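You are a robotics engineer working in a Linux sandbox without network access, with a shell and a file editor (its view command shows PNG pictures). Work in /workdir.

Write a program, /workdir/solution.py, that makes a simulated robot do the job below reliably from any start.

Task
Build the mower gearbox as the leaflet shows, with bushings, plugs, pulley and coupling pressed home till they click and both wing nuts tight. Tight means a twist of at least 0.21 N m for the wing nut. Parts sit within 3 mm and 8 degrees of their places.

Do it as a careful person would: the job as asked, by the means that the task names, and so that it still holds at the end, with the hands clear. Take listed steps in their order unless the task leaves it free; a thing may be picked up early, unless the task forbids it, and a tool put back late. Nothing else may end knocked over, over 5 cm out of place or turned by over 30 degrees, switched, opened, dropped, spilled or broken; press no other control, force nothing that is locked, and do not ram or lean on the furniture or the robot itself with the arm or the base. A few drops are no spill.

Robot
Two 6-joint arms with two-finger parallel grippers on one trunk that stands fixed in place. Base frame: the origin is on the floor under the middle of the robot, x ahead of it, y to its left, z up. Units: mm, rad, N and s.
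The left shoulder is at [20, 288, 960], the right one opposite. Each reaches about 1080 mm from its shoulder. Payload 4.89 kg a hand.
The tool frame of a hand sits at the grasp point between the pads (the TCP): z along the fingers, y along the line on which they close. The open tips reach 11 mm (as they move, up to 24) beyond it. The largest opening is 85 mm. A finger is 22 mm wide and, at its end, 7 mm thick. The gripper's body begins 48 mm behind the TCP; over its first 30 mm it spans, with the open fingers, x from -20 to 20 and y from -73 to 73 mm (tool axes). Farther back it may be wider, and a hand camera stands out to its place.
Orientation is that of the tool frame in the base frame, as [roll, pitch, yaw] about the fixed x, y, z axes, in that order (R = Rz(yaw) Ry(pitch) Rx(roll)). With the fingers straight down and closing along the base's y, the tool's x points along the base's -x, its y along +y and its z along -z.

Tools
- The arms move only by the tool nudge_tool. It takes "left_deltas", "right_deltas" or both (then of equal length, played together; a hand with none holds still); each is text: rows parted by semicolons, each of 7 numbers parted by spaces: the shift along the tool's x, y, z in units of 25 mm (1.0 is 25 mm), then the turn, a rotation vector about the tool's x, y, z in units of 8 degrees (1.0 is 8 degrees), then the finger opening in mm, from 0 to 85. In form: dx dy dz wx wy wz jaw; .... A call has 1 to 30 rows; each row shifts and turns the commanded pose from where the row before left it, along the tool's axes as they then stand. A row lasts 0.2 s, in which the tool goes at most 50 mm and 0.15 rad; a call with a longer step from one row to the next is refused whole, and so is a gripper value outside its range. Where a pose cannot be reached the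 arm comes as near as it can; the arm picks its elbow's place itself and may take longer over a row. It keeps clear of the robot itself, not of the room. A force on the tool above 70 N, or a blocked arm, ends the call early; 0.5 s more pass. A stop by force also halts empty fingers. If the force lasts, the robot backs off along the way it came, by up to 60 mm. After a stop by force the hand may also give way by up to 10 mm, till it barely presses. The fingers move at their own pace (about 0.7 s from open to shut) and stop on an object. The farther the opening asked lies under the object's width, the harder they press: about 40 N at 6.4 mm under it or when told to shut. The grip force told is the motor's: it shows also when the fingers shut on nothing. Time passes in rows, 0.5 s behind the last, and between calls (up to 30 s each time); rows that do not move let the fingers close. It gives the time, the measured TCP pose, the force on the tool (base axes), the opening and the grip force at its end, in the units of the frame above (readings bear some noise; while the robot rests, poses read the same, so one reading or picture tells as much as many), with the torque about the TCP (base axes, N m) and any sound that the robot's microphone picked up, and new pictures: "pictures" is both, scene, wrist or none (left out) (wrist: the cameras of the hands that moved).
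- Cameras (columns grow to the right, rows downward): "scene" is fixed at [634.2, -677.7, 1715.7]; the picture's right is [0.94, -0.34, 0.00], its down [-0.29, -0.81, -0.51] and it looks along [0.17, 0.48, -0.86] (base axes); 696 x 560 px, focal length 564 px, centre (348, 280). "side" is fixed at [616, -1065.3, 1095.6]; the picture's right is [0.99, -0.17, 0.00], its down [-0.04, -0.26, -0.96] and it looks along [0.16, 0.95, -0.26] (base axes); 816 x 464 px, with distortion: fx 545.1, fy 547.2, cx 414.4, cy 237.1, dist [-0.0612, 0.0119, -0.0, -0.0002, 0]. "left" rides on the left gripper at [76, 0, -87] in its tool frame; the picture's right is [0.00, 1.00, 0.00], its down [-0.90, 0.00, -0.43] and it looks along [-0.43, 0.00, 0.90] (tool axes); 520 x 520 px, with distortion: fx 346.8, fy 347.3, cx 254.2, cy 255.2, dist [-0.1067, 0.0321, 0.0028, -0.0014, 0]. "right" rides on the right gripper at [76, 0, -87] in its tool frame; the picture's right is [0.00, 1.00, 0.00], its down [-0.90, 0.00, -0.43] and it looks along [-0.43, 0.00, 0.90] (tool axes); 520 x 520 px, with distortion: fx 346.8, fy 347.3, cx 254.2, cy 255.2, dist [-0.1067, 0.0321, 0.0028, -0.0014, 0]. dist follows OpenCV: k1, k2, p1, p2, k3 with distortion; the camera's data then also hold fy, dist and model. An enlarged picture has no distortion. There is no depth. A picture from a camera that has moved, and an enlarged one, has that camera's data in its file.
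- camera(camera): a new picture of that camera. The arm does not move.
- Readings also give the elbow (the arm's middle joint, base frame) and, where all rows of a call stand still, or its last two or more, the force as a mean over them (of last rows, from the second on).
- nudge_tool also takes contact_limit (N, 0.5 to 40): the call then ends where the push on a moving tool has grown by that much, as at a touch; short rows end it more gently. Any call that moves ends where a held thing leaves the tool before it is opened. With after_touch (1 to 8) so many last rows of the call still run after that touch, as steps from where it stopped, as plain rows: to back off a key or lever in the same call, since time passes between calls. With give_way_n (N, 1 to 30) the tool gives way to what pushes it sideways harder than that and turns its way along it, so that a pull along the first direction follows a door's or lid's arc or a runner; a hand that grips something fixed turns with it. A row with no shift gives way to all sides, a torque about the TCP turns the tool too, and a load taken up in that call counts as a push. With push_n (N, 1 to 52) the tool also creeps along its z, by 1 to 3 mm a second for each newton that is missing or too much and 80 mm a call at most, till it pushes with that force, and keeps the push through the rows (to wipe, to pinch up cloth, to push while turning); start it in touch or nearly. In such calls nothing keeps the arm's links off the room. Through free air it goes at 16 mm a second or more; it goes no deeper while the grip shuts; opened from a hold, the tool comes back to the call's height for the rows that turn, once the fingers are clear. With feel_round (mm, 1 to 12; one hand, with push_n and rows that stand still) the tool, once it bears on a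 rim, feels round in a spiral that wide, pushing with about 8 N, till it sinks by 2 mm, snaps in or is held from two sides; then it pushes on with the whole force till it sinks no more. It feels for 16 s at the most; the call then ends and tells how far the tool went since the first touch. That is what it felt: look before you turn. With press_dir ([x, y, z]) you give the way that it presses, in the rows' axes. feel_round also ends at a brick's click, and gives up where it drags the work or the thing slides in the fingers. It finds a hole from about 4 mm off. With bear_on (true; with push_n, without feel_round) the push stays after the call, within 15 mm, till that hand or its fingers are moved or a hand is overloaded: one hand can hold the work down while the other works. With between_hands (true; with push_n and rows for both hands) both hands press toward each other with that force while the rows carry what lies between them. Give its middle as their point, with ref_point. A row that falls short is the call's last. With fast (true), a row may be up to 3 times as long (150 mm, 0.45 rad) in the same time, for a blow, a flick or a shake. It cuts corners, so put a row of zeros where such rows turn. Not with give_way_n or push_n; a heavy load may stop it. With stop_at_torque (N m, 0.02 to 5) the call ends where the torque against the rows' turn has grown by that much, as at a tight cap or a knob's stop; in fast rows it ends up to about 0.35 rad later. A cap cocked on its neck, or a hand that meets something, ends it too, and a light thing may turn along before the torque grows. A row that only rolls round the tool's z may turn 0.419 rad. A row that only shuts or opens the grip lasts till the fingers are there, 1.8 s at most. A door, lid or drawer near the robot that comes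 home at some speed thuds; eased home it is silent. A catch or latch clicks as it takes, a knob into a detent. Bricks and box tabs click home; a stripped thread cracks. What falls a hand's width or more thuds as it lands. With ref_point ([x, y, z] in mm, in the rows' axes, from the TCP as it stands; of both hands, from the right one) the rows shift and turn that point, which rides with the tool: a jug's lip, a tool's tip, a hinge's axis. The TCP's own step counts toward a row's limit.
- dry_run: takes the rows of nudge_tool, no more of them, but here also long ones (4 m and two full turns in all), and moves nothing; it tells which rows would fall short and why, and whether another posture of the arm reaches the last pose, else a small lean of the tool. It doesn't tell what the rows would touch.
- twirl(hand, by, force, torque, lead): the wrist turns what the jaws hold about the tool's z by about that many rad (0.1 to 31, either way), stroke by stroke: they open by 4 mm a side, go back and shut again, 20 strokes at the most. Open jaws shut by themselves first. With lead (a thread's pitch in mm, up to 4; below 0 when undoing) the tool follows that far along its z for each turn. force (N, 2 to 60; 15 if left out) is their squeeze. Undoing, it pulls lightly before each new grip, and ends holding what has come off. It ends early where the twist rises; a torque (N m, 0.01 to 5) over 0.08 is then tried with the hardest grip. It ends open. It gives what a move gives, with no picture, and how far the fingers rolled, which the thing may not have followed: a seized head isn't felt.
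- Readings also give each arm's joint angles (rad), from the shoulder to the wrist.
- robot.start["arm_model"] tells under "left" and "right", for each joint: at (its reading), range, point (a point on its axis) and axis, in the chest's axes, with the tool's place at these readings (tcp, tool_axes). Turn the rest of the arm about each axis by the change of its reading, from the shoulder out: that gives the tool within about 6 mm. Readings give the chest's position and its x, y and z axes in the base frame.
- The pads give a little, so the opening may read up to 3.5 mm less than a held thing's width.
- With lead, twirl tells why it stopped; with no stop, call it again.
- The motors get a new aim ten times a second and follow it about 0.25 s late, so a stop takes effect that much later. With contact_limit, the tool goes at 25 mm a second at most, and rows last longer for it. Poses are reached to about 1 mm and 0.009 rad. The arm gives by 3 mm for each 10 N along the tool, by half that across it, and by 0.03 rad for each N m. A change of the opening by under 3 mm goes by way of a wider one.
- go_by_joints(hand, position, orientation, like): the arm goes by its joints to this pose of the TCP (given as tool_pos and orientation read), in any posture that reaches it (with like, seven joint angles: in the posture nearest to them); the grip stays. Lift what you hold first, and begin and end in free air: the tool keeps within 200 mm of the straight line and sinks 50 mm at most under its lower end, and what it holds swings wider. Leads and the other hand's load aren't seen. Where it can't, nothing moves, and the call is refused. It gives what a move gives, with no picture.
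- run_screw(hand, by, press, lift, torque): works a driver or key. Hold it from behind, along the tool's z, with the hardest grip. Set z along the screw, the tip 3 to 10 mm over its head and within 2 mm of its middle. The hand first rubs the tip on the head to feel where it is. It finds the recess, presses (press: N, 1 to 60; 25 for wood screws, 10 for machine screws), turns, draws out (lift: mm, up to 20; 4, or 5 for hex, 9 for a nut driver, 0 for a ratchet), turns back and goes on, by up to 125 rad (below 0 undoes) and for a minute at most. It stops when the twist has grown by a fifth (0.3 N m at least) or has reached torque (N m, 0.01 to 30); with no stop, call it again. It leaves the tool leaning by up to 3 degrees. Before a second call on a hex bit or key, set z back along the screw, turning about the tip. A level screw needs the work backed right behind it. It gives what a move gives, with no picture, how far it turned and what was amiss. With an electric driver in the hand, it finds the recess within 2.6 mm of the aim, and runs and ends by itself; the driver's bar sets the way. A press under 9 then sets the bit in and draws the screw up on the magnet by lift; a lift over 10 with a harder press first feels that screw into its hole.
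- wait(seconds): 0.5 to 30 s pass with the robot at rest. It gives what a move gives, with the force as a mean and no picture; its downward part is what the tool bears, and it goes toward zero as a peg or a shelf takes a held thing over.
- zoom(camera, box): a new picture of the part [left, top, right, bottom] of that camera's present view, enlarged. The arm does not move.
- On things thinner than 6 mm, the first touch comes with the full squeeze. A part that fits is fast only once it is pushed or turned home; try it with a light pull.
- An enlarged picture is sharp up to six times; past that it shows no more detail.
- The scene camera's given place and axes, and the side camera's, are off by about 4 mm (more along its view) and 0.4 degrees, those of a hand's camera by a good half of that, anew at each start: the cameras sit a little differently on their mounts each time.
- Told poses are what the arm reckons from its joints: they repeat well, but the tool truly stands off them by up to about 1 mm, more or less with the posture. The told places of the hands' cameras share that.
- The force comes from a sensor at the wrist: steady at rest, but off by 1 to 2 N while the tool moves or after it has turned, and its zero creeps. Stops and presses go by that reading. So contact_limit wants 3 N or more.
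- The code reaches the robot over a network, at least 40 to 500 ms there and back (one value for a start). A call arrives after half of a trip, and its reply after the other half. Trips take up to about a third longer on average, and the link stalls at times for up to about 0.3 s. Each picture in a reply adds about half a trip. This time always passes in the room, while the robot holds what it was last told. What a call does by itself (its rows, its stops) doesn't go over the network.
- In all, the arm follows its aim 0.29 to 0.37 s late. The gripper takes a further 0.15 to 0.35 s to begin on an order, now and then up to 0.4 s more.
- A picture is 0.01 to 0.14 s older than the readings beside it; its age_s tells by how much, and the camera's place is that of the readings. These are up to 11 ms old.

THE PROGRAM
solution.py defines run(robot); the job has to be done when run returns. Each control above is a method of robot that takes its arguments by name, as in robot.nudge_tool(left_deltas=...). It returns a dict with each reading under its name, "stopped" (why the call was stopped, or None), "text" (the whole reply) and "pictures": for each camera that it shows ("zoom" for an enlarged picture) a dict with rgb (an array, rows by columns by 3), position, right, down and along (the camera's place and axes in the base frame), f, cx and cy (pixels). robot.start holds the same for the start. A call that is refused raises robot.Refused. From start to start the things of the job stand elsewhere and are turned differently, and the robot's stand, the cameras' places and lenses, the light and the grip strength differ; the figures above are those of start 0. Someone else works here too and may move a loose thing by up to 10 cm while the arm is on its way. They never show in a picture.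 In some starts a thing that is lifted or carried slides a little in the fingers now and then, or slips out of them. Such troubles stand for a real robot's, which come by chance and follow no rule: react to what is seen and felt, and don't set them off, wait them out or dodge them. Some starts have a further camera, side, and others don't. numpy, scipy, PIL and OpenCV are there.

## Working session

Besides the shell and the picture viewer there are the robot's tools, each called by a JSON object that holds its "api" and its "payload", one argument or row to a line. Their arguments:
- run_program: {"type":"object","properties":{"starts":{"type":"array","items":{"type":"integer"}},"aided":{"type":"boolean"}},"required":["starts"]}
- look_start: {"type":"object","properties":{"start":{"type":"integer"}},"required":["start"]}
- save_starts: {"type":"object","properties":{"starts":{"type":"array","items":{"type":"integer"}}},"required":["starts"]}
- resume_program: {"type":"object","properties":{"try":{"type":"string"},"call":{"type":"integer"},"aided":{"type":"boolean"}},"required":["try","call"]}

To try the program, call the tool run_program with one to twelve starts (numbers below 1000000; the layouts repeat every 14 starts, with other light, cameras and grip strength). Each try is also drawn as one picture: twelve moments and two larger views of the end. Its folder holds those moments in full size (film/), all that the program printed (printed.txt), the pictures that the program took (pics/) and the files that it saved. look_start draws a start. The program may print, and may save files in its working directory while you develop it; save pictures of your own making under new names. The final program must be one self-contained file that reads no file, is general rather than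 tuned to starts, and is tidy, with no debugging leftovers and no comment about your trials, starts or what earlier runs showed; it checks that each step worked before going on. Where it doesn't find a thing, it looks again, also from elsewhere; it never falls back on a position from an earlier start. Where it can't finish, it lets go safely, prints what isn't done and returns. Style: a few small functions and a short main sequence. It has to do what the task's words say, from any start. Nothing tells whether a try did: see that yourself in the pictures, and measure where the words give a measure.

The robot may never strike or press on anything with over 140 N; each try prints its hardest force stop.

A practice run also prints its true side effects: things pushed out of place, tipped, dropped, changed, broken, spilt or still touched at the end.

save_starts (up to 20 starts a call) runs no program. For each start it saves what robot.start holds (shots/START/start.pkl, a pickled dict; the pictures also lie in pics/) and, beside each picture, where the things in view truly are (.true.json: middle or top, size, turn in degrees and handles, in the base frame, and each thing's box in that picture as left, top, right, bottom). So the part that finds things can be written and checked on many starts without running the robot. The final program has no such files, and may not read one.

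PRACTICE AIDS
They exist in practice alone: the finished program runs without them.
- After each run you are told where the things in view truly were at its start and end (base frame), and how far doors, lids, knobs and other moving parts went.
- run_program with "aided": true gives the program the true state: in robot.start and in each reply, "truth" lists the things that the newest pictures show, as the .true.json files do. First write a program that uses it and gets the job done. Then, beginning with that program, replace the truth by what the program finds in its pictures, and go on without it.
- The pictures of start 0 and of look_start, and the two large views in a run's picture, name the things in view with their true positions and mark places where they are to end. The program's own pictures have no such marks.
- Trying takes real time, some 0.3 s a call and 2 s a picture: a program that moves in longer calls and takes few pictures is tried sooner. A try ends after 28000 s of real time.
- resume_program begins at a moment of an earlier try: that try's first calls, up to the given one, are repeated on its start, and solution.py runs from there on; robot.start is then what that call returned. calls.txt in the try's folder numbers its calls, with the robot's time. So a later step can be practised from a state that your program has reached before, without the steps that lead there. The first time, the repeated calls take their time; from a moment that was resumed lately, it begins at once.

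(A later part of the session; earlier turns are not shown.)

```bash
cd /workdir/runs; awk '/STEP gear/{n++} n>=2' 035_start403/log.txt | cut -c1-170 | head -50; echo ======; awk '/STEP plug/{n++} n>=1' 035_start408/log.txt | cut -c1-170 | head -40
```

```text
1045 STEP gear 
1045 plan gear(803.8 -467.7 740.0 y-0 t0 s0.59) right [60.0 -0.0] [60.0 0.0] (34.80 6.50 0) seat 
1052 close gear(804.1 -467.5 740.1 y-0 t0 s0.68) [0.3 0.2 0.1] v135
1052 plan gear(804.1 -467.5 740.1 y-0 t0 s0.68) right [60.0 -0.0] [60.0 0.0] (34.81 6.50 0) seat 
1059 picked 34.3 34.8 [-0.4 0.2 -0.3] 
1059 DROP gear 18 22 
1068 LOST gear(829.0 -69.9 836.8 y0 t0 s1.00) 
1071 inspect gear(829.4 -70.1 791.2 y13 t0 s0.10) [-0.0 0.0 3.2] v136
1077 inspect gear(829.5 -70.1 786.7 y-26 t0 s0.08) [-0.0 0.0 -1.3] v137
1082 inspect gear(829.5 -70.1 786.9 y8 t0 s0.09) [-0.0 0.0 -1.1] v138
1082 again the gear is not on its seat 
1085 search gear [829.5 -70.1 798.5] 
1105 examined [829.5 -70.1 740.0] gear(822.9 7.4 786.2 y-23 t80 s-0.23) (0.18 0.046186075 0.35) v139
1153 examined [860.0 -150.0 740.0] gear(799.3 -262.5 760.9 y-157 t180 s0.59) (0.62 0.5600906 0.00) v142
1187 checked gear(799.6 -261.9 761.1 y167 t180 s0.77) v145
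1187 stock gear(799.6 -261.9 761.1 y167 t180 s0.77) 
1187 plan gear(799.6 -261.9 761.1 y167 t180 s0.77) left [-180.0 -65.0] [-150.0 54.9] (54.60 4.00 9.01) [684.5 80.2 740.0] 
1226 close gear(799.1 -262.0 761.2 y167 t180 s0.74) [-0.5 -0.0 0.1] v148
1226 plan gear(799.6 -261.9 761.1 y167 t180 s0.77) left [-180.0 -65.0] [-150.0 54.9] (54.60 4.00 9.01) [684.5 80.2 740.0] 
   stop: stopped in row 10 (left hand): the arm was blocked (forearm on something outside); the commanded pose is now the measured one [ 787.01 -264.57  788.31] w 62.6
1239 picked 62.6 54.6 [2.6 -2.6 18.2] 
1242 search gear [799.6 -261.9 750.6] 
1266 examined [799.6 -261.9 740.0] gear(799.3 -262.1 760.9 y95 t180 s0.65) (0.63 0.6698721 0.00) v149
1298 checked gear(799.6 -261.9 761.5 y167 t180 s0.76) v152
1298 stock gear(799.6 -261.9 761.5 y167 t180 s0.76) 
1298 plan gear(799.6 -261.9 761.5 y167 t180 s0.76) left [-180.0 -65.0] [-150.0 54.8] (54.60 4.00 8.75) [684.5 80.2 740.0] 
1336 close gear(798.8 -261.9 761.5 y167 t180 s0.74) [-0.8 0.0 0.0] v155
1336 plan gear(799.6 -261.9 761.5 y167 t180 s0.76) left [-180.0 -65.0] [-150.0 54.8] (54.60 4.00 8.75) [684.5 80.2 740.0] 
   stop: stopped in row 10 (left hand): the arm was blocked (forearm on something outside); the commanded pose is now the measured one [ 786.85 -264.77  790.31] w 62.6
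1351 picked 62.6 54.6 [2.5 -2.9 19.8] 
1354 search gear [799.6 -261.9 751.0] 
1378 examined [799.6 -261.9 740.0] gear(799.2 -262.0 761.2 y167 t180 s0.65) (0.62 0.67713183 0.00) v156
1411 checked gear(799.6 -262.1 761.6 y77 t180 s0.76) v159
1411 stock gear(799.6 -262.1 761.6 y77 t180 s0.76) 
1411 plan gear(799.6 -262.1 761.6 y77 t180 s0.76) left [-180.0 -65.0] [-150.0 54.8] (54.56 4.00 8.76) [684.5 80.2 740.0] 
1447 close gear(798.9 -261.8 761.6 y77 t180 s0.74) [-0.7 0.3 0.0] v162
1447 plan gear(799.6 -262.1 761.6 y77 t180 s0.76) left [-180.0 -65.0] [-150.0 54.8] (54.56 4.00 8.76) [684.5 80.2 740.0] 
   stop: stopped in row 9 (left hand): the arm was blocked (forearm on something outside); the commanded pose is now the measured one [ 786.85 -264.54  789.31] w 62.6
1459 picked 62.6 54.6 [2.5 -2.4 18.7] 
1462 search gear [799.6 -262.1 751.1] 
1486 examined [799.6 -262.1 740.0] gear(799.4 -262.0 760.4 y149 t180 s0.63) (0.62 0.63649607 0.00) v163
1519 checked gear(799.5 -261.8 761.4 y167 t180 s0.77) v166
1519 stock gear(799.5 -261.8 761.4 y167 t180 s0.77) 
1519 plan gear(799.5 -261.8 761.4 y167 t180 s0.77) left [-180.0 -65.0] [-150.0 54.8] (54.60 4.00 8.85) [684.5 80.2 740.0] 
1554 close gear(799.1 -262.0 761.5 y131 t180 s0.73) [-0.4 -0.2 0.0] v169
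1554 plan gear(799.5 -261.8 761.4 y167 t180 s0.77) left [-180.0 -65.0] [-150.0 54.8] (54.60 4.00 8.85) [684.5 80.2 740.0] 
1565 picked 62.6 54.6 [0.4 -1.4 17.2] 
   stop: stopped in row 1 (left hand): the arm was blocked (forearm on something outside); the commanded pose is now the measured one [ 786.04 -264.27  788.39] w 71.1
1568 search gear [799.5 -261.8 750.9] 
1592 examined [799.5 -261.8 740.0] gear(799.3 -262.3 760.9 y167 t180 s0.65) (0.63 0.6688762 0.00) v170
======
2186 STEP plug 
2186 plan plug(985.7 -47.4 740.0 y12 t0 s0.69) right [-180.0 -25.0] [-195.0 -25.0] (15.99 6.50 1.50) seat 
2193 close plug(981.9 -35.9 740.0 y12 t0 s0.04) [-3.8 11.5 0.0] v232
2193 search plug [985.7 -47.4 747.3] 
2218 examined [985.7 -47.4 740.0] plug(996.4 -28.4 753.5 y-171 t179 s0.69) (0.66 0.7279904 0.00) v233
2269 checked plug(996.6 -28.3 754.7 y174 t179 s0.71) v236
2269 stock plug(996.6 -28.3 754.7 y174 t179 s0.71) 
2269 plan plug(996.6 -28.3 754.7 y174 t179 s0.71) left [-225.0 -60.0] [-150.0 28.7] (15.47 6.50 2.29) [734.7 -60.9 740.0] 
2287 close plug(996.7 -28.0 754.8 y171 t179 s0.75) [0.1 0.2 0.0] v239
2287 plan plug(996.7 -28.0 754.8 y171 t179 s0.75) left [-225.0 -60.0] [-150.0 28.7] (15.69 6.50 2.35) [734.7 -60.9 740.0] 
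2297 picked 0.0 15.7 [0.5 -0.3 0.4] 
2300 search plug [996.6 -27.9 747.5] 
2334 examined [996.6 -27.9 740.0] plug(1001.7 -33.7 753.5 y-180 t178 s0.60) (0.54 0.6596109 0.00) v240
2383 checked plug(1001.4 -33.6 754.7 y-179 t179 s0.73) v243
2383 stock plug(1001.4 -33.6 754.7 y-179 t179 s0.73) 
2383 plan plug(1001.4 -33.6 754.7 y-179 t179 s0.73) left [-225.0 -65.0] [-150.0 23.9] (15.47 6.50 0.12) [734.7 -60.9 740.0] 
2401 close plug(1001.4 -33.4 754.7 y180 t179 s0.78) [0.0 0.1 0.0] v246
2401 plan plug(1001.4 -33.4 754.7 y180 t179 s0.78) left [-225.0 -65.0] [-150.0 23.9] (15.67 6.50 0.12) [734.7 -60.9 740.0] 
   stop: stopped in row 9 (left hand): the arm was blocked (forearm on something outside); the commanded pose is now the measured one [992.46 -18.99 804.05] w 28.1
2410 picked 28.1 15.7 [4.4 1.2 36.3] 
2413 search plug [1001.3 -33.4 747.4] 
2447 examined [1001.3 -33.4 740.0] plug(1001.6 -33.9 753.7 y-179 t178 s0.62) (0.56 0.6808713 0.00) v247
2494 checked plug(1001.5 -33.5 754.7 y-170 t179 s0.72) v250
2494 stock plug(1001.5 -33.5 754.7 y-170 t179 s0.72) 
2494 plan plug(1001.5 -33.5 754.7 y-170 t179 s0.72) left [-225.0 -65.0] [-150.0 23.8] (15.68 6.50 0.07) [734.7 -60.9 740.0] 
2513 close plug(1001.3 -33.2 754.7 y-169 t179 s0.78) [-0.2 0.3 0.0] v253
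2513 plan plug(1001.3 -33.2 754.7 y-169 t179 s0.78) left [-225.0 -65.0] [-150.0 23.8] (15.68 6.50 0.07) [734.7 -60.9 740.0] 
   stop: stopped in row 9 (left hand): the arm was blocked (forearm on something outside); the commanded pose is now the measured one [991.45 -19.69 803.94] w 28.9
2522 picked 28.9 15.7 [3.5 0.2 36.1] 
2525 search plug [1001.2 -33.1 747.4] 
2558 examined [1001.2 -33.1 740.0] plug(1001.4 -34.0 753.5 y1 t179 s0.63) (0.57 0.68789935 0.00) v254
2608 checked plug(1001.5 -33.8 754.8 y-20 t179 s0.71) v257
2608 stock plug(1001.5 -33.8 754.8 y-20 t179 s0.71) 
2608 plan plug(1001.5 -33.8 754.8 y-20 t179 s0.71) left [-225.0 -60.0] [-150.0 28.6] (15.47 6.50 1.91) [734.7 -60.9 740.0] 
2627 close plug(1001.7 -33.4 754.8 y-26 t179 s0.74) [0.3 0.5 0.0] v260
2627 plan plug(1001.7 -33.4 754.8 y-26 t179 s0.74) left [-225.0 -60.0] [-150.0 28.6] (15.47 6.50 1.81) [734.7 -60.9 740.0] 
2636 picked 0.0 15.5 [-0.1 -0.9 0.2] 
2640 search plug [1001.6 -33.3 747.5] 
2674 examined [1001.6 -33.3 740.0] plug(1006.8 -41.3 753.7 y-180 t178 s0.60) (0.54 0.66471875 0.00) v261
2732 checked plug(1006.7 -40.9 754.7 y-178 t179 s0.71) v264
```

```bash
cd /workdir/runs; awk '/STEP cover/{n++} n>=1' 035_start402/log.txt | cut -c1-170 | head -50; echo ======; awk '/STEP gasket/{n++} n>=1' 035_start406/log.txt | cut -c1-170 | head -30
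```

```text
1168 STEP cover 
1168 plan cover(757.5 283.5 739.7 y76 t0 s0.67) left [75.7 5.0] [-90.1 5.0] (21.95 6.50 -1) seat 
1174 close cover(757.7 283.5 739.7 y76 t0 s0.77) [0.2 -0.0 -0.1] v155
1174 plan cover(757.7 283.5 739.7 y76 t0 s0.77) left [75.7 5.0] [-90.1 5.0] (21.95 6.50 -1) seat 
1180 picked 22.0 22.0 [-0.2 -0.3 0.4] 
1180 DROP cover 25 31 
    heard: pop
1190 LOST cover(831.0 -50.2 869.4 y-90 t0 s1.00) 
1192 inspect cover(830.3 -50.4 781.6 y-91 t0 s0.17) [0.0 -0.0 0.1] v156
1197 inspect cover(830.3 -50.4 790.0 y-90 t0 s0.15) [0.0 0.0 8.5] v157
1212 inspect cover(830.4 -50.4 778.6 y-91 t0 s0.18) [0.0 0.0 -2.9] v158
1212 again the cover is not on its seat 
1214 search cover [830.3 -50.4 805.5] 
1234 examined [830.3 -50.4 740.0] cover(815.1 43.9 783.0 y95 t34 s0.60) (0.73 0.47035733 0.00) v159
1278 checked cover(814.9 43.8 785.0 y95 t34 s0.66) v162
1278 stock cover(814.9 43.8 785.0 y95 t34 s0.66) 
1278 plan cover(814.9 43.8 785.0 y95 t34 s0.66) left [-85.4 15.0] [89.9 -6.0] (59.69 6.50 -1) seat 
1302 close cover(814.8 44.3 784.9 y95 t35 s0.80) [-0.2 0.5 -0.2] v165
1302 plan cover(814.8 44.3 784.9 y95 t35 s0.80) left [-85.4 15.0] [89.9 -5.9] (59.86 6.50 -1) seat 
    heard: snap
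    heard: pop
1308 picked 65.0 59.9 [0.5 0.3 1.6] 
1317 held steady 0.22 [2.0 0.4 0.3] tilt 1.3 slid 0.23 [2.0 -2.6 4.8] tilt 1.7 v166
1317 align frame 0.18 [-0.2 -0.2 0.0] move [-0.3 -0.1 -1.6] [0.5 -0.2 -0.4] v166
1319 held steady 0.21 [2.0 0.4 0.4] tilt 1.3 slid 0.23 [2.0 -2.6 4.8] tilt 1.7 v167
1319 align frame 0.20 [-0.1 -0.0 0.0] move [0.2 0.4 -3.7] [-0.4 0.2 0.1] v167
1321 held steady 0.21 [2.0 0.5 0.3] tilt 1.2 slid 0.21 [2.0 0.4 0.6] tilt 1.1 v168
1321 align frame 0.23 [0.2 -0.2 -0.0] move [-0.2 -0.3 -2.2] [-0.1 0.1 0.2] v168
    heard: snap
1325 sunk 47.5 [-1.0 -3.4 -2.1] 
1326 sunk 47.5 [-1.2 -2.2 -2.2] 
1327 sunk 47.4 [-0.9 -1.8 -2.0] 
   stop: stopped in row 3 (left hand): the held thing left the tool; the commanded pose is now the measured one [810.78 -52.03 883.33] w 22.0
    heard: pop
    heard: snap
1334 LOST cover(825.9 -52.5 821.9 y-90 t0 s1.00) 
1336 search cover [826.0 -52.5 845.9] 
1364 examined [826.0 -52.5 740.0] cover(809.8 -55.6 804.6 y89 t12 s0.55) (0.76 0.34075546 0.00) v169
1417 checked cover(809.6 -55.4 805.3 y89 t12 s0.60) v172
1417 stock cover(809.6 -55.4 805.3 y89 t12 s0.60) 
1417 plan cover(809.6 -55.4 805.3 y89 t12 s0.60) right [-90.7 -0.0] [-90.1 0.0] (58.15 6.50 -1) seat 
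1444 close cover(809.6 -54.7 805.9 y89 t12 s0.80) [0.0 0.7 0.6] v175
1444 plan cover(809.6 -54.7 805.9 y89 t12 s0.80) right [-90.7 -0.0] [-90.1 0.0] (58.15 6.50 -1) seat 
    heard: pop, pop
1450 picked 61.9 58.2 [0.2 -0.3 0.9] 
1453 held steady 0.28 [-1.7 0.2 -0.0] tilt 0.5 slid 0.28 [-1.6 0.1 -0.4] tilt 0.6 v176
1453 align frame 0.51 [-0.2 0.5 0.0] move [2.7 0.1 -3.9] [-0.1 -0.5 0.3] v176
   stop: stopped in row 2 (right hand): the held thing left the tool; the commanded pose is now the measured one [847.92 -50.06 897.15] w 12.9
    heard: snap
1455 held steady 0.06 [1.5 0.2 -0.1] tilt 0.0 slid 0.09 [1.5 0.4 4.7] tilt 0.0 v177
======
1600 STEP gasket 
1600 plan gasket(920.8 147.9 754.2 y80 t0 s0.68) left [79.8 -0.0] [-269.8 -0.0] (9.68 6.50 14.82) seat 
1614 close gasket(917.0 144.6 754.2 y80 t0 s0.80) [-3.8 -3.3 -0.0] v180
1614 plan gasket(917.0 144.6 754.2 y80 t0 s0.80) left [80.0 -0.0] [-269.8 0.0] (9.68 6.50 14.82) seat 
1621 picked 9.1 9.7 [-0.4 -0.1 0.5] 
1621 DROP gasket 13 19 
1629 LOST gasket(830.0 -100.0 854.6 y91 t0 s1.00) 
1632 inspect gasket(829.9 -100.6 778.9 y90 t0 s0.29) [0.1 -0.1 -1.1] v181
1648 inspect gasket(829.8 -100.4 778.4 y90 t0 s0.32) [-0.0 0.0 -1.6] v182
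1648 STEP cover 
1648 plan cover(714.6 212.1 739.9 y26 t0 s0.66) right [25.8 5.0] [-269.8 5.0] (21.96 6.50 -1) seat 
1653 close cover(715.0 212.4 739.9 y26 t0 s0.79) [0.4 0.2 -0.1] v183
1653 plan cover(715.0 212.4 739.9 y26 t0 s0.79) right [25.9 5.0] [-269.8 5.0] (21.96 6.50 -1) seat 
1660 picked 22.1 22.0 [0.3 -0.3 -0.2] 
1665 held steady 0.76 [0.1 -0.1 -0.1] tilt 0.0 slid 0.77 [0.1 -0.1 -0.1] tilt 0.0 v184
1665 align frame 0.74 [0.2 -0.3 0.0] move [-0.4 -0.9 -6.6] [-0.0 0.0 -0.2] v184
1668 held steady 0.77 [-0.0 -0.0 -0.0] tilt 0.0 slid 0.77 [-0.0 -0.0 -0.0] tilt 0.0 v185
1668 align frame 0.72 [0.1 -0.3 0.0] move [0.2 -0.3 -3.0] [0.0 0.0 -0.2] v185
1671 held steady 0.77 [0.0 -0.0 -0.0] tilt 0.0 slid 0.77 [0.0 0.0 -0.0] tilt 0.0 v186
1671 align frame 0.74 [0.1 -0.2 0.0] move [0.1 -0.4 -2.4] [0.0 0.0 0.3] v186
1676 sunk 27.1 [0.0 0.5 -1.6] 
1678 sunk 27.1 [0.0 0.3 -1.7] 
1679 sunk 27.1 [-0.1 -0.2 -2.4] 
1698 sunk 24.3 [-0.6 0.0 -1.6] 
1700 held steady 0.78 [0.1 -0.1 -0.1] tilt 0.7 slid 0.78 [0.1 -0.1 -0.1] tilt 0.7 v187
1700 align frame 0.72 [0.1 -0.3 0.0] move [-0.4 0.2 -3.8] [0.7 0.1 1.5] v187
1703 held steady 0.76 [-0.0 0.0 0.0] tilt 0.0 slid 0.76 [-0.0 0.0 0.0] tilt 0.0 v188
1703 align frame 0.73 [0.1 -0.3 0.0] move [-0.4 -0.5 -4.0] [0.0 0.0 0.0] v188
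1706 held steady 0.77 [-0.0 -0.0 0.0] tilt 0.0 slid 0.76 [-0.0 -0.0 0.0] tilt 0.0 v189
1706 align frame 0.76 [0.2 -0.2 0.0] move [0.1 0.3 -2.0] [-0.0 -0.0 0.1] v189
```

```bash
cd /workdir/runs; awk '/STEP nut/{n++} n>=1' 035_start401/log.txt | grep -v "stroke" | cut -c1-150 | awk 'NR<=110' | grep -v "align\|held steady" 
```

```text
1000 STEP nut 
1000 plan nut(684.3 -34.3 740.0 y-56 t0 s0.60) left [-56.3 -0.0] [-60.0 0.0] (13.97 6.50 5.80) seat 
1004 close nut(685.1 -34.4 740.0 y-56 t0 s0.75) [0.7 -0.1 -0.0] v143
1004 plan nut(685.1 -34.4 740.0 y-56 t0 s0.75) left [-56.2 -0.0] [-45.0 -0.0] (13.97 6.50 5.83) seat 
1010 picked 14.0 14.0 [1.0 0.2 -0.5] 
1021 sunk 5.7 [0.7 -1.4 -0.7] 
1024 inspect nut(790.9 -50.2 821.8 y-45 t0 s0.75) [0.1 0.1 6.3] v147
1376 again the wing nut does not get tight 
1380 inspect nut(790.7 -50.1 819.1 y-81 t0 s0.64) [-0.2 0.0 3.6] v148
1477 inspect nut(790.7 -50.1 816.2 y93 t0 s0.65) [0.0 0.0 0.7] v149
1477 STEP nut 
1477 plan nut(763.2 -239.3 740.0 y-35 t0 s0.65) right [-215.2 -0.0] [-225.0 0.0] (13.97 6.50 5.77) seat 
1484 close nut(763.0 -238.6 740.0 y-35 t0 s0.78) [-0.2 0.6 -0.0] v150
1484 plan nut(763.0 -238.6 740.0 y-35 t0 s0.78) right [-215.0 -0.0] [-225.0 -0.0] (13.97 6.50 5.77) seat 
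1489 picked 14.0 14.0 [0.1 0.4 0.0] 
1489 DROP nut 11 16 
1496 LOST nut(871.3 -50.8 846.5 y-45 t1 s1.00) 
1499 inspect nut(871.1 -50.2 813.1 y-54 t0 s0.07) [-0.0 -0.0 -2.4] v151
1506 inspect nut(871.1 -50.2 814.0 y-119 t0 s0.06) [0.0 0.0 -1.5] v152
1511 inspect nut(871.1 -50.2 814.4 y-78 t0 s0.08) [0.0 -0.0 -1.1] v153
1511 again the nut is not on its seat 
1513 search nut [871.1 -50.2 824.9] 
1533 examined [871.1 -50.2 740.0] nut(854.6 -82.2 814.9 y137 t1 s0.63) (0.62 0.64156824 0.00) v154
1586 checked nut(854.7 -82.1 815.5 y137 t0 s0.73) v157
1586 stock nut(854.7 -82.1 815.5 y137 t0 s0.73) 
1586 plan nut(854.7 -82.1 815.5 y137 t0 s0.73) right [-43.0 -0.0] [-45.0 -0.2] (14.01 4.00 4.50) seat 
1602 close nut(854.6 -82.4 815.5 y137 t0 s0.72) [-0.2 -0.3 -0.0] v160
1602 plan nut(854.7 -82.1 815.5 y137 t0 s0.73) right [-43.0 -0.0] [-45.0 -0.2] (14.01 4.00 4.50) seat 
1608 picked 14.0 14.0 [-0.0 0.2 0.2] 
1618 sunk 5.8 [0.8 1.0 1.5] 
1621 inspect nut(871.0 -50.4 821.6 y136 t0 s0.75) [-0.1 -0.2 6.1] v164
   stop: stopped in row 1 (right hand): the held thing left the tool; the commanded pose is now the measured one [871.17 -50.49 847.21] w 14.0
   stop: stopped in row 1 (right hand): the held thing left the tool; the commanded pose is now the measured one [869.77 -52.49 859.31] w 0.0
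1685 again the wing nut was not gripped 
1688 inspect nut(871.1 -50.2 820.9 y-127 t0 s0.68) [0.1 0.1 5.4] v165
1807 inspect nut(870.8 -50.1 816.7 y-92 t0 s0.56) [-0.2 0.1 1.2] v166
1807 STEP plug 
1807 plan plug(750.1 10.2 740.0 y-1 t0 s0.69) right [-30.0 5.0] [-30.0 5.0] (15.98 6.50 1.50) seat 
1813 close plug(750.6 10.4 740.0 y-1 t0 s0.72) [0.5 0.1 0.0] v167
1813 plan plug(750.6 10.4 740.0 y-1 t0 s0.72) right [-30.0 5.0] [-30.0 5.0] (15.97 6.50 1.50) seat 
1819 picked 16.0 16.0 [0.6 0.6 0.8] 
1819 DROP plug 3 13 
1824 LOST plug(750.9 10.7 813.2 y-1 t1 s1.00) 
1826 search plug [751.0 10.8 820.5] 
1839 examined [751.0 10.8 740.0] plug(733.9 -1.5 746.5 y-59 t88 s0.52) (0.47 0.57662684 0.00) v168
1868 checked plug(733.6 -1.2 748.1 y-60 t89 s0.69) v171
1868 stock plug(733.6 -1.2 748.1 y-60 t89 s0.69) 
1868 plan plug(733.6 -1.2 748.1 y-60 t89 s0.69) left [-151.5 -50.0] [-105.0 39.2] (15.98 6.50 2.43) seat 
1888 close plug(732.8 -1.6 748.2 y-60 t90 s0.63) [-0.8 -0.4 0.0] v174
1888 plan plug(733.6 -1.2 748.1 y-60 t89 s0.69) left [-151.5 -50.0] [-105.0 39.2] (15.98 6.50 2.43) seat 
1895 picked 15.6 16.0 [0.4 -0.2 -0.5] 
1906 sunk 1.5 [0.7 -1.5 1.0] 
1910 inspect plug(830.9 -29.5 825.0 y46 t0 s0.74) [-0.0 0.0 1.5] v178
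    heard: snap
1917 pressed plug 12 [-0.0 -0.4 -0.3] [-0.7 0.6 0.7] 5 
1920 inspect plug(831.0 -29.6 824.6 y46 t0 s0.79) [0.2 -0.0 1.1] v179
1920 STEP plug 
1920 plan plug(639.7 -16.0 740.0 y-0 t0 s0.68) left [-105.0 5.0] [-75.0 5.0] (15.97 6.50 1.50) seat 
1924 close plug(639.5 -15.7 740.0 y-4 t0 s0.78) [-0.2 0.3 0.0] v180
1924 plan plug(639.5 -15.7 740.0 y-4 t0 s0.78) left [-105.0 5.0] [-75.0 5.0] (15.96 6.50 1.50) seat 
1930 picked 16.0 16.0 [0.1 0.6 -0.7] 
1930 DROP plug 8 15 
    heard: thud
1936 LOST plug(810.0 -63.6 851.3 y24 t0 s1.00) 
1938 search plug [810.0 -63.6 858.6] 
1962 examined [810.0 -63.6 740.0] plug(697.2 -76.3 753.3 y122 t174 s0.67) (0.66 0.68264264 0.00) v181
1993 checked plug(697.7 -76.3 755.2 y144 t179 s0.74) v184
1993 stock plug(697.7 -76.3 755.2 y144 t179 s0.74) 
1993 plan plug(697.7 -76.3 755.2 y144 t179 s0.74) left [90.0 -65.0] [-150.0 25.2] (15.46 6.50 0.48) [685.9 39.8 740.0] 
2020 close plug(698.0 -75.1 755.2 y143 t179 s0.81) [0.2 1.2 -0.0] v187
2020 plan plug(698.0 -75.1 755.2 y143 t179 s0.81) left [90.0 -65.0] [-150.0 25.2] (15.47 6.50 0.49) [685.9 39.8 740.0] 
2034 picked 0.0 15.5 [-0.0 -0.3 0.1] 
2038 search plug [698.0 -75.1 747.9] 
2059 examined [698.0 -75.1 740.0] plug(698.6 -82.0 753.7 y-176 t178 s0.68) (0.68 0.6886156 0.00) v188
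2087 checked plug(698.3 -82.0 755.2 y-154 t180 s0.72) v191
2087 stock plug(698.3 -82.0 755.2 y-154 t180 s0.72) 
2087 plan plug(698.3 -82.0 755.2 y-154 t180 s0.72) left [90.0 -65.0] [-150.0 25.1] (15.68 6.50 0.44) [685.9 39.8 740.0] 
2114 close plug(698.3 -81.0 755.2 y-153 t180 s0.85) [0.0 1.0 0.0] v194
2114 plan plug(698.3 -81.0 755.2 y-153 t180 s0.85) left [90.0 -65.0] [-150.0 25.1] (15.47 6.50 0.44) [685.9 39.8 740.0] 
2128 picked 0.0 15.5 [0.7 0.5 -0.6] 
2131 search plug [698.4 -81.0 747.9] 
2152 examined [698.4 -81.0 740.0] plug(696.4 -87.6 753.4 y180 t177 s0.65) (0.65 0.6927944 0.02) v195
2182 checked plug(696.1 -87.4 754.8 y133 t180 s0.70) v198
2182 stock plug(696.1 -87.4 754.8 y133 t180 s0.70) 
2182 plan plug(696.1 -87.4 754.8 y133 t180 s0.70) left [90.0 -65.0] [-150.0 25.3] (15.68 6.50 0.51) [685.9 39.8 740.0] 
2208 close plug(696.3 -86.2 754.8 y132 t180 s0.83) [0.2 1.2 0.0] v201
2208 plan plug(696.3 -86.2 754.8 y132 t180 s0.83) left [90.0 -65.0] [-150.0 25.3] (15.69 6.50 0.51) [685.9 39.8 740.0] 
2221 picked 0.0 15.7 [-0.3 0.5 -0.1] 
2224 search plug [696.3 -86.3 747.5] 
2246 examined [696.3 -86.3 740.0] plug(696.2 -92.4 753.6 y-0 t177 s0.50) (0.69 0.7567138 0.22) v202
2272 checked plug(695.9 -92.2 754.9 y1 t180 s0.56) v205
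2272 stock plug(695.9 -92.2 754.9 y1 t180 s0.56) 
```

```bash
cd /workdir/runs; sed -n '/^1024 inspect/,/^1477/p' 035_start401/log.txt | cut -c1-100 | awk '{printf "%s | ", $0; if (NR%3==0) print ""}'; echo; sed -n '/^1621 inspect/,/^1807/p' 035_start401/log.txt | cut -c1-100; echo; awk '$1>2290' 035_start401/log.txt | grep -v "examined\|checked\|stock\|search\|close\|^  " | cut -c1-150 | awk 'NR<=44'
```

```text
1024 inspect nut(790.9 -50.2 821.8 y-45 t0 s0.75) [0.1 0.1 6.3] v147 | 1045 stroke 179.7 twist -0.09 [-0.6 2.7 6.4]  | 1058 stroke 179.7 twist -0.05 [-1.0 1.7 5.7]  | 
1070 stroke 179.5 twist -0.04 [-0.2 0.3 5.9]  | 1083 stroke 180.0 twist -0.06 [-0.9 -0.6 5.9]  | 1096 stroke 180.1 twist -0.04 [-0.4 2.4 6.0]  | 
1108 stroke 179.7 twist -0.04 [-0.2 1.0 6.6]  | 1122 stroke 180.0 twist -0.05 [-1.1 1.0 5.4]  | 1135 stroke 179.7 twist -0.02 [-0.4 0.0 5.3]  | 
1147 stroke 179.7 twist 0.00 [0.8 -1.9 4.9]  | 1161 stroke 179.6 twist -0.07 [-1.2 -0.1 5.6]  | 1175 stroke 179.8 twist -0.02 [-5.2 -1.4 3.4]  | 
1188 stroke 179.9 twist -0.03 [-0.3 0.7 4.4]  | 1202 stroke 180.0 twist 0.01 [0.2 0.6 5.0]  | 1218 stroke 180.0 twist -0.03 [-0.4 0.5 3.7]  | 
1232 stroke 179.5 twist -0.05 [-2.4 -3.3 5.9]  | 1247 stroke 179.8 twist -0.03 [0.9 1.6 3.3]  | 1262 stroke 179.4 twist -0.03 [1.0 -0.3 -2.3]  | 
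1278 stroke 61.5 twist 0.03 [0.7 4.3 -9.1]  | 1289 stroke 179.9 twist -0.09 [1.8 -1.9 5.0]  | 1301 stroke 180.3 twist -0.05 [-4.2 -3.4 4.5]  | 
1314 stroke 179.8 twist -0.07 [0.4 -0.6 5.5]  | 1326 stroke 180.0 twist -0.10 [0.5 -0.3 5.3]  | 1338 stroke 180.0 twist -0.12 [-3.9 -1.4 5.8]  | 
1350 stroke 180.1 twist -0.11 [0.6 0.5 5.2]  | 1363 stroke 180.1 twist -0.10 [0.3 0.7 4.4]  | 1375 stroke 180.1 twist -0.11 [-0.9 2.2 5.5]  | 
1376 again the wing nut does not get tight  | 1380 inspect nut(790.7 -50.1 819.1 y-81 t0 s0.64) [-0.2 0.0 3.6] v148 | 1396 stroke 179.9 twist -0.09 [-1.0 -1.8 4.2]  | 
1408 stroke 179.7 twist -0.09 [1.1 -2.3 5.3]  | 1421 stroke 179.6 twist -0.09 [0.7 -2.0 4.9]  | 1433 stroke 180.1 twist -0.09 [-3.8 -4.2 5.7]  | 
1446 stroke 179.8 twist -0.10 [0.1 -1.5 4.8]  | 1458 stroke 179.7 twist 0.09 [0.2 -0.6 4.7]  | 1474 stroke 30.4 twist 0.43 [-0.1 2.0 -10.0]  | 
1477 inspect nut(790.7 -50.1 816.2 y93 t0 s0.65) [0.0 0.0 0.7] v149 | 
1621 inspect nut(871.0 -50.4 821.6 y136 t0 s0.75) [-0.1 -0.2 6.1] v164
1636 stroke 180.2 twist -0.07 [-0.4 -0.1 5.1] 
   stop: stopped in row 1 (right hand): the held thing left the tool; the commanded pose is now the 
1648 stroke 179.8 twist -0.11 [-0.9 -0.2 5.1] 
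1661 stroke 179.9 twist -0.10 [-1.7 -0.2 5.2] 
1674 stroke 179.9 twist -0.10 [-0.9 -0.5 5.0] 
   stop: stopped in row 1 (right hand): the held thing left the tool; the commanded pose is now the 
1685 again the wing nut was not gripped 
1688 inspect nut(871.1 -50.2 820.9 y-127 t0 s0.68) [0.1 0.1 5.4] v165
1700 stroke 179.9 twist -0.09 [-2.5 -3.7 4.7] 
1712 stroke 179.8 twist -0.08 [0.5 -1.3 5.1] 
1724 stroke 180.1 twist -0.09 [3.7 0.8 4.4] 
1737 stroke 180.0 twist -0.11 [-1.7 0.7 5.4] 
1749 stroke 180.1 twist -0.06 [-1.2 0.6 4.7] 
1761 stroke 179.7 twist -0.09 [-0.1 -0.7 4.2] 
1773 stroke 180.1 twist -0.07 [0.5 -1.5 4.4] 
1786 stroke 180.1 twist -0.09 [4.6 -0.2 5.3] 
1804 stroke 169.7 twist 0.43 [0.6 -2.7 4.2] 
1807 inspect nut(870.8 -50.1 816.7 y-92 t0 s0.56) [-0.2 0.1 1.2] v166

2299 plan plug(695.3 -91.4 754.9 y1 t180 s0.82) left [-240.0 -65.0] [-150.0 25.3] (15.47 6.50 0.52) [685.9 39.8 740.0] 
2310 picked 28.8 15.5 [-5.9 0.4 27.1] 
2843 plan plug(695.1 -95.5 740.0 y3 t0 s0.53) left [-45.0 50.0] [-45.0 50.0] (15.98 4.00 1.50) seat 
2855 plan plug(690.1 -86.5 740.0 y-18 t0 s0.33) left [-45.0 5.0] [-45.0 5.0] (15.99 6.50 1.50) seat 
2855 plan plug(690.1 -86.5 740.0 y-18 t0 s0.33) left [-45.0 5.0] [-45.0 5.0] (15.99 6.50 1.50) seat 
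2860 plan plug(694.4 -90.9 740.0 y-27 t0 s0.56) left [-60.0 5.0] [-60.0 5.0] (15.99 4.00 1.50) seat 
2860 plan plug(694.4 -90.9 740.0 y-27 t0 s0.56) left [-60.0 5.0] [-60.0 5.0] (15.99 4.00 1.50) seat 
2864 plan plug(695.1 -90.8 740.0 y-37 t0 s0.61) left [-60.0 5.0] [-60.0 5.0] (15.98 4.00 1.50) seat 
2870 picked 10.8 16.0 [-0.1 1.1 0.4] 
2874 SLID steady 0.35 [-0.5 0.6 -0.0] tilt 2.7 slid 0.54 [-1.4 2.3 3.0] tilt 5.1 v281
2874 align frame 0.48 [-0.2 -0.2 0.0] move [0.3 0.0 -8.2] [4.4 2.5 0.0] v281
2876 held steady 0.48 [0.0 0.0 0.0] tilt 0.3 slid 0.50 [-0.3 0.6 0.9] tilt 0.0 v282
2876 align frame 0.42 [-0.0 -0.3 0.0] move [1.6 -1.3 -3.3] [0.2 0.3 0.0] v282
2878 held steady 0.47 [-0.1 -0.1 0.0] tilt 0.4 slid 0.50 [-0.3 0.4 0.8] tilt 0.2 v283
2878 align frame 0.45 [-0.1 -0.3 0.0] move [1.7 -1.2 -5.9] [0.3 0.3 0.0] v283
2882 sunk 9.4 [-0.4 0.3 1.2] 
2883 sunk 9.4 [0.5 -0.2 1.0] 
2884 sunk 9.4 [0.2 -0.1 0.7] 
2903 sunk 9.1 [0.4 -0.1 1.6] 
2904 held steady 0.42 [1.2 -2.0 0.1] tilt 1.2 slid 0.42 [1.2 -2.1 0.0] tilt 1.5 v284
2904 align frame 0.49 [-0.1 -0.1 0.0] move [-0.4 -0.5 -2.9] [1.0 0.7 -0.0] v284
2906 held steady 0.42 [0.1 -0.1 0.0] tilt 0.8 slid 0.44 [0.2 -0.2 0.0] tilt 1.8 v285
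2906 align frame 0.42 [-0.2 0.0 0.0] move [1.0 -1.3 -3.3] [0.6 0.6 0.0] v285
2909 held steady 0.41 [-0.0 -0.0 0.0] tilt 1.0 slid 0.41 [-0.1 -0.0 0.0] tilt 1.1 v286
2909 align frame 0.42 [-0.2 0.0 -0.0] move [1.0 -1.2 -6.0] [0.8 0.6 -0.0] v286
2912 sunk 5.5 [-0.3 -0.1 1.2] 
2914 sunk 5.3 [-1.0 0.3 6.5] 
2915 sunk 5.5 [0.6 0.1 1.2] 
2916 sunk 5.3 [-0.5 0.4 7.8] 
2935 sunk 5.2 [0.2 1.3 13.1] 
2936 held steady 0.43 [-0.2 0.1 0.0] tilt 1.8 slid 0.43 [-0.1 0.1 0.0] tilt 1.8 v287
2936 align frame 0.38 [-0.1 -0.3 0.0] move [-2.0 -0.3 4.3] [1.2 1.3 0.0] v287
2938 held steady 0.42 [-0.1 -0.0 0.1] tilt 1.4 slid 0.43 [-0.0 -0.0 0.1] tilt 1.5 v288
2938 align frame 0.42 [-0.0 -0.2 0.0] move [-0.6 -0.5 -0.4] [0.9 1.1 -0.0] v288
2940 held steady 0.42 [0.1 0.0 0.0] tilt 1.6 slid 0.43 [0.1 -0.0 0.0] tilt 1.7 v289
2940 align frame 0.41 [-0.0 -0.3 0.0] move [0.9 -1.0 -3.0] [1.4 0.8 0.0] v289
2944 sunk 6.2 [0.0 -0.4 1.4] 
2945 sunk 6.2 [-0.3 0.3 1.3] 
2947 sunk 6.2 [0.6 -0.2 1.2] 
2948 sunk 6.2 [0.2 0.0 1.2] 
2967 sunk 5.8 [0.1 0.3 2.1] 
2968 held steady 0.45 [0.1 -0.1 0.1] tilt 1.5 slid 0.46 [0.1 -0.1 0.1] tilt 1.5 v290
2968 align frame 0.42 [-0.0 -0.2 0.0] move [-0.6 -1.7 -3.7] [1.0 1.2 -0.0] v290
2970 held steady 0.47 [-0.0 0.1 0.1] tilt 1.6 slid 0.47 [-0.1 0.0 0.0] tilt 1.6 v291
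```

```bash
cd /workdir/runs; ls 035_start401 | grep -v "^v" ; awk '{print}' 035_start401/calls.txt | cut -c1-200 | sed -n '1,3p'; grep -n "push_n" 035_start401/calls.txt | head -3 | cut -c1-300; for s in 400 404 405 407 408 409; do echo $s; grep stroke 035_start$s/log.txt | awk '{printf "%s/%s ", $5, $NF}' | tr -d ']'; echo; done; for s in 200 202 203 204 205 206 207 209; do echo $s; grep stroke 033_start$s/printed.txt | awk '{printf "%s/%s ", $5, $NF}' | tr -d ']'; echo; done
```

```text
calls.txt
film
film.png
log.txt
pics
printed.txt
shown.pkl
solution.py
1 4.2 s nudge_tool
2 7.4 s nudge_tool
3 7.5 s zoom
400
0.08/-1.1 0.06/1.1 0.03/-0.8 0.06/0.2 0.06/-0.2 0.04/-0.2 0.05/0.1 0.06/1.4 0.05/0.0 0.09/1.4 0.05/0.7 0.06/0.9 0.47/-3.3 0.07/0.8 0.02/2.1 0.07/2.6 0.05/3.1 0.05/0.9 0.05/1.6 0.05/1.7 0.05/1.9 0.05/1.2 0.07/-0.4 0.05/1.9 0.08/0.2 0.44/-3.5 
404
0.04/1.4 0.05/2.0 0.06/1.3 0.03/1.7 0.04/1.4 0.04/3.1 0.04/1.2 0.05/1.9 0.05/1.7 0.04/-0.3 0.05/1.8 0.06/1.9 0.42/1.1 0.02/1.5 0.06/1.0 0.03/0.1 0.02/0.4 0.03/1.9 0.06/1.7 0.05/1.8 0.02/0.8 -0.01/2.3 0.04/0.6 0.04/1.5 0.14/-0.5 0.44/2.0 
405
0.00/2.5 0.03/3.6 0.02/2.9 0.02/1.9 0.03/3.0 0.02/2.9 0.01/3.1 0.01/3.2 0.04/1.8 0.01/2.4 0.03/3.4 0.03/3.2 0.49/-0.2 0.02/3.3 0.01/1.6 0.02/3.2 0.02/3.3 0.03/4.2 0.01/2.9 0.03/3.9 0.02/2.4 0.02/3.5 0.02/2.9 -0.02/2.9 0.09/2.0 0.50/-4.1 
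407
0.12/1.2 0.13/1.8 0.13/1.6 0.13/1.6 0.12/3.3 0.12/1.7 0.13/1.7 0.13/1.9 0.11/3.1 0.13/2.0 0.12/2.1 0.17/1.6 0.49/-1.0 0.11/1.6 0.12/3.2 0.11/3.3 0.12/2.4 0.06/3.3 0.12/3.8 0.10/2.6 0.13/2.6 0.11/2.9 0.13/3.5 0.13/2.5 0.14/1.4 0.44/-1.8 
408
-0.11/3.2 -0.09/3.5 -0.09/3.5 -0.10/3.1 -0.11/2.2 -0.10/3.0 -0.08/3.5 -0.11/2.7 -0.13/2.6 -0.10/2.9 -0.08/3.2 -0.05/3.1 0.44/1.7 -0.12/3.0 -0.08/2.7 -0.11/3.3 -0.07/2.9 -0.09/3.6 -0.09/3.8 -0.07/1.4 -0.07/3.1 -0.07/2.3 -0.09/1.7 -0.14/1.1 -0.06/1.8 0.55/-1.7 
409
0.26/1.2 0.30/0.7 0.33/1.2 0.32/1.2 0.34/1.1 0.34/0.9 0.33/1.2 0.34/1.3 0.35/0.4 0.36/0.6 0.34/0.6 0.33/0.5 0.46/0.0 0.30/2.1 0.32/2.5 0.30/1.1 0.33/2.7 0.31/1.9 0.33/2.4 0.32/2.3 0.31/2.3 0.32/2.7 0.30/2.9 0.29/1.9 0.36/1.9 0.65/-1.2 
200
0.23/3.0 0.23/2.1 0.24/2.6 0.22/2.9 0.26/3.5 0.24/2.2 0.24/2.9 0.24/2.4 0.27/1.2 0.23/2.1 0.24/3.0 0.29/3.1 0.44/-1.8 0.26/2.2 0.30/2.1 0.30/2.3 0.29/2.1 0.29/2.7 0.29/2.3 0.29/3.0 0.26/3.0 0.28/2.2 0.28/2.8 0.30/1.7 0.30/2.3 0.44/2.2 
202
0.19/0.5 0.19/1.3 0.16/2.6 0.20/2.1 0.17/1.6 0.22/0.4 0.24/-4.5 0.16/1.7 0.17/1.6 0.16/2.1 0.18/1.3 0.46/-4.5 0.16/-0.5 0.17/-0.3 0.20/-0.1 0.16/-0.8 0.15/-0.7 0.18/0.0 0.19/0.3 0.18/-0.3 0.16/-0.5 0.19/-0.4 0.18/0.1 0.19/-0.5 0.21/-0.3 0.42/2.4 
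203
0.05/0.2 0.06/0.7 0.06/0.8 0.06/0.1 0.04/0.4 0.03/-0.2 0.04/0.3 0.05/1.0 0.05/0.8 0.05/-0.5 0.04/0.0 0.13/0.5 0.44/2.9 0.05/0.1 0.06/2.7 0.03/0.3 0.04/0.9 0.05/-0.3 0.05/0.2 0.04/1.4 0.05/1.0 0.04/0.4 0.04/0.3 0.04/1.2 0.13/1.4 0.48/-0.3 
204
0.25/0.8 0.21/0.9 0.23/1.0 0.23/3.0 0.22/3.6 0.22/0.7 0.25/1.0 0.24/0.4 0.21/2.8 0.22/2.5 0.22/1.1 0.27/2.5 0.43/0.6 0.23/-0.3 0.22/-0.8 0.19/1.9 0.21/-0.6 0.20/-0.4 0.20/0.7 0.23/-0.8 0.18/2.4 0.21/-0.6 0.20/-0.5 0.21/-0.3 0.33/-0.8 0.44/0.1 
205
0.06/2.5 0.06/2.3 0.05/2.4 0.06/2.3 0.04/2.7 0.06/2.4 0.04/2.4 0.07/2.1 0.08/3.4 0.06/2.6 0.06/3.2 0.11/3.0 0.44/-3.0 0.07/3.0 0.05/2.8 0.06/3.3 0.03/3.5 0.07/2.5 0.08/2.7 0.07/2.7 0.03/2.3 0.07/2.8 0.03/2.9 0.08/3.7 0.11/2.6 0.43/0.6 
206
0.10/1.6 0.13/2.7 0.13/1.7 0.10/1.7 0.11/2.3 0.14/1.8 0.12/4.4 0.11/3.2 0.15/1.7 0.10/3.3 0.10/2.5 0.16/2.2 0.43/-1.6 0.14/0.7 0.14/2.0 0.17/1.5 0.15/2.7 0.15/0.8 0.15/2.9 0.14/2.1 0.15/3.2 0.14/3.5 0.14/1.3 0.15/3.8 0.19/1.0 0.45/0.7 
207
-0.07/3.2 -0.06/1.5 -0.07/3.3 -0.07/3.3 -0.10/4.0 -0.06/3.5 -0.07/3.1 -0.10/3.2 -0.06/3.3 -0.08/3.3 -0.07/3.6 -0.02/3.1 0.45/1.4 -0.07/2.3 -0.11/2.9 -0.10/2.5 -0.07/2.7 -0.06/2.3 -0.09/3.0 -0.08/2.9 -0.06/3.4 -0.07/2.0 -0.08/3.0 -0.08/3.3 -0.09/2.9 0.43/1.5 
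209
0.10/1.9 0.09/3.1 0.10/1.7 0.09/0.8 0.12/0.7 0.12/1.2 0.09/1.1 0.10/2.0 0.12/1.9 0.10/3.3 0.11/1.3 0.18/1.2 0.44/0.6 0.10/0.4 0.12/2.8 0.10/0.2 0.12/0.8 0.11/3.0 0.10/0.8 0.08/2.5 0.10/0.8 0.11/3.2 0.13/1.3 0.10/2.5 0.18/2.5 0.48/-0.4 
```

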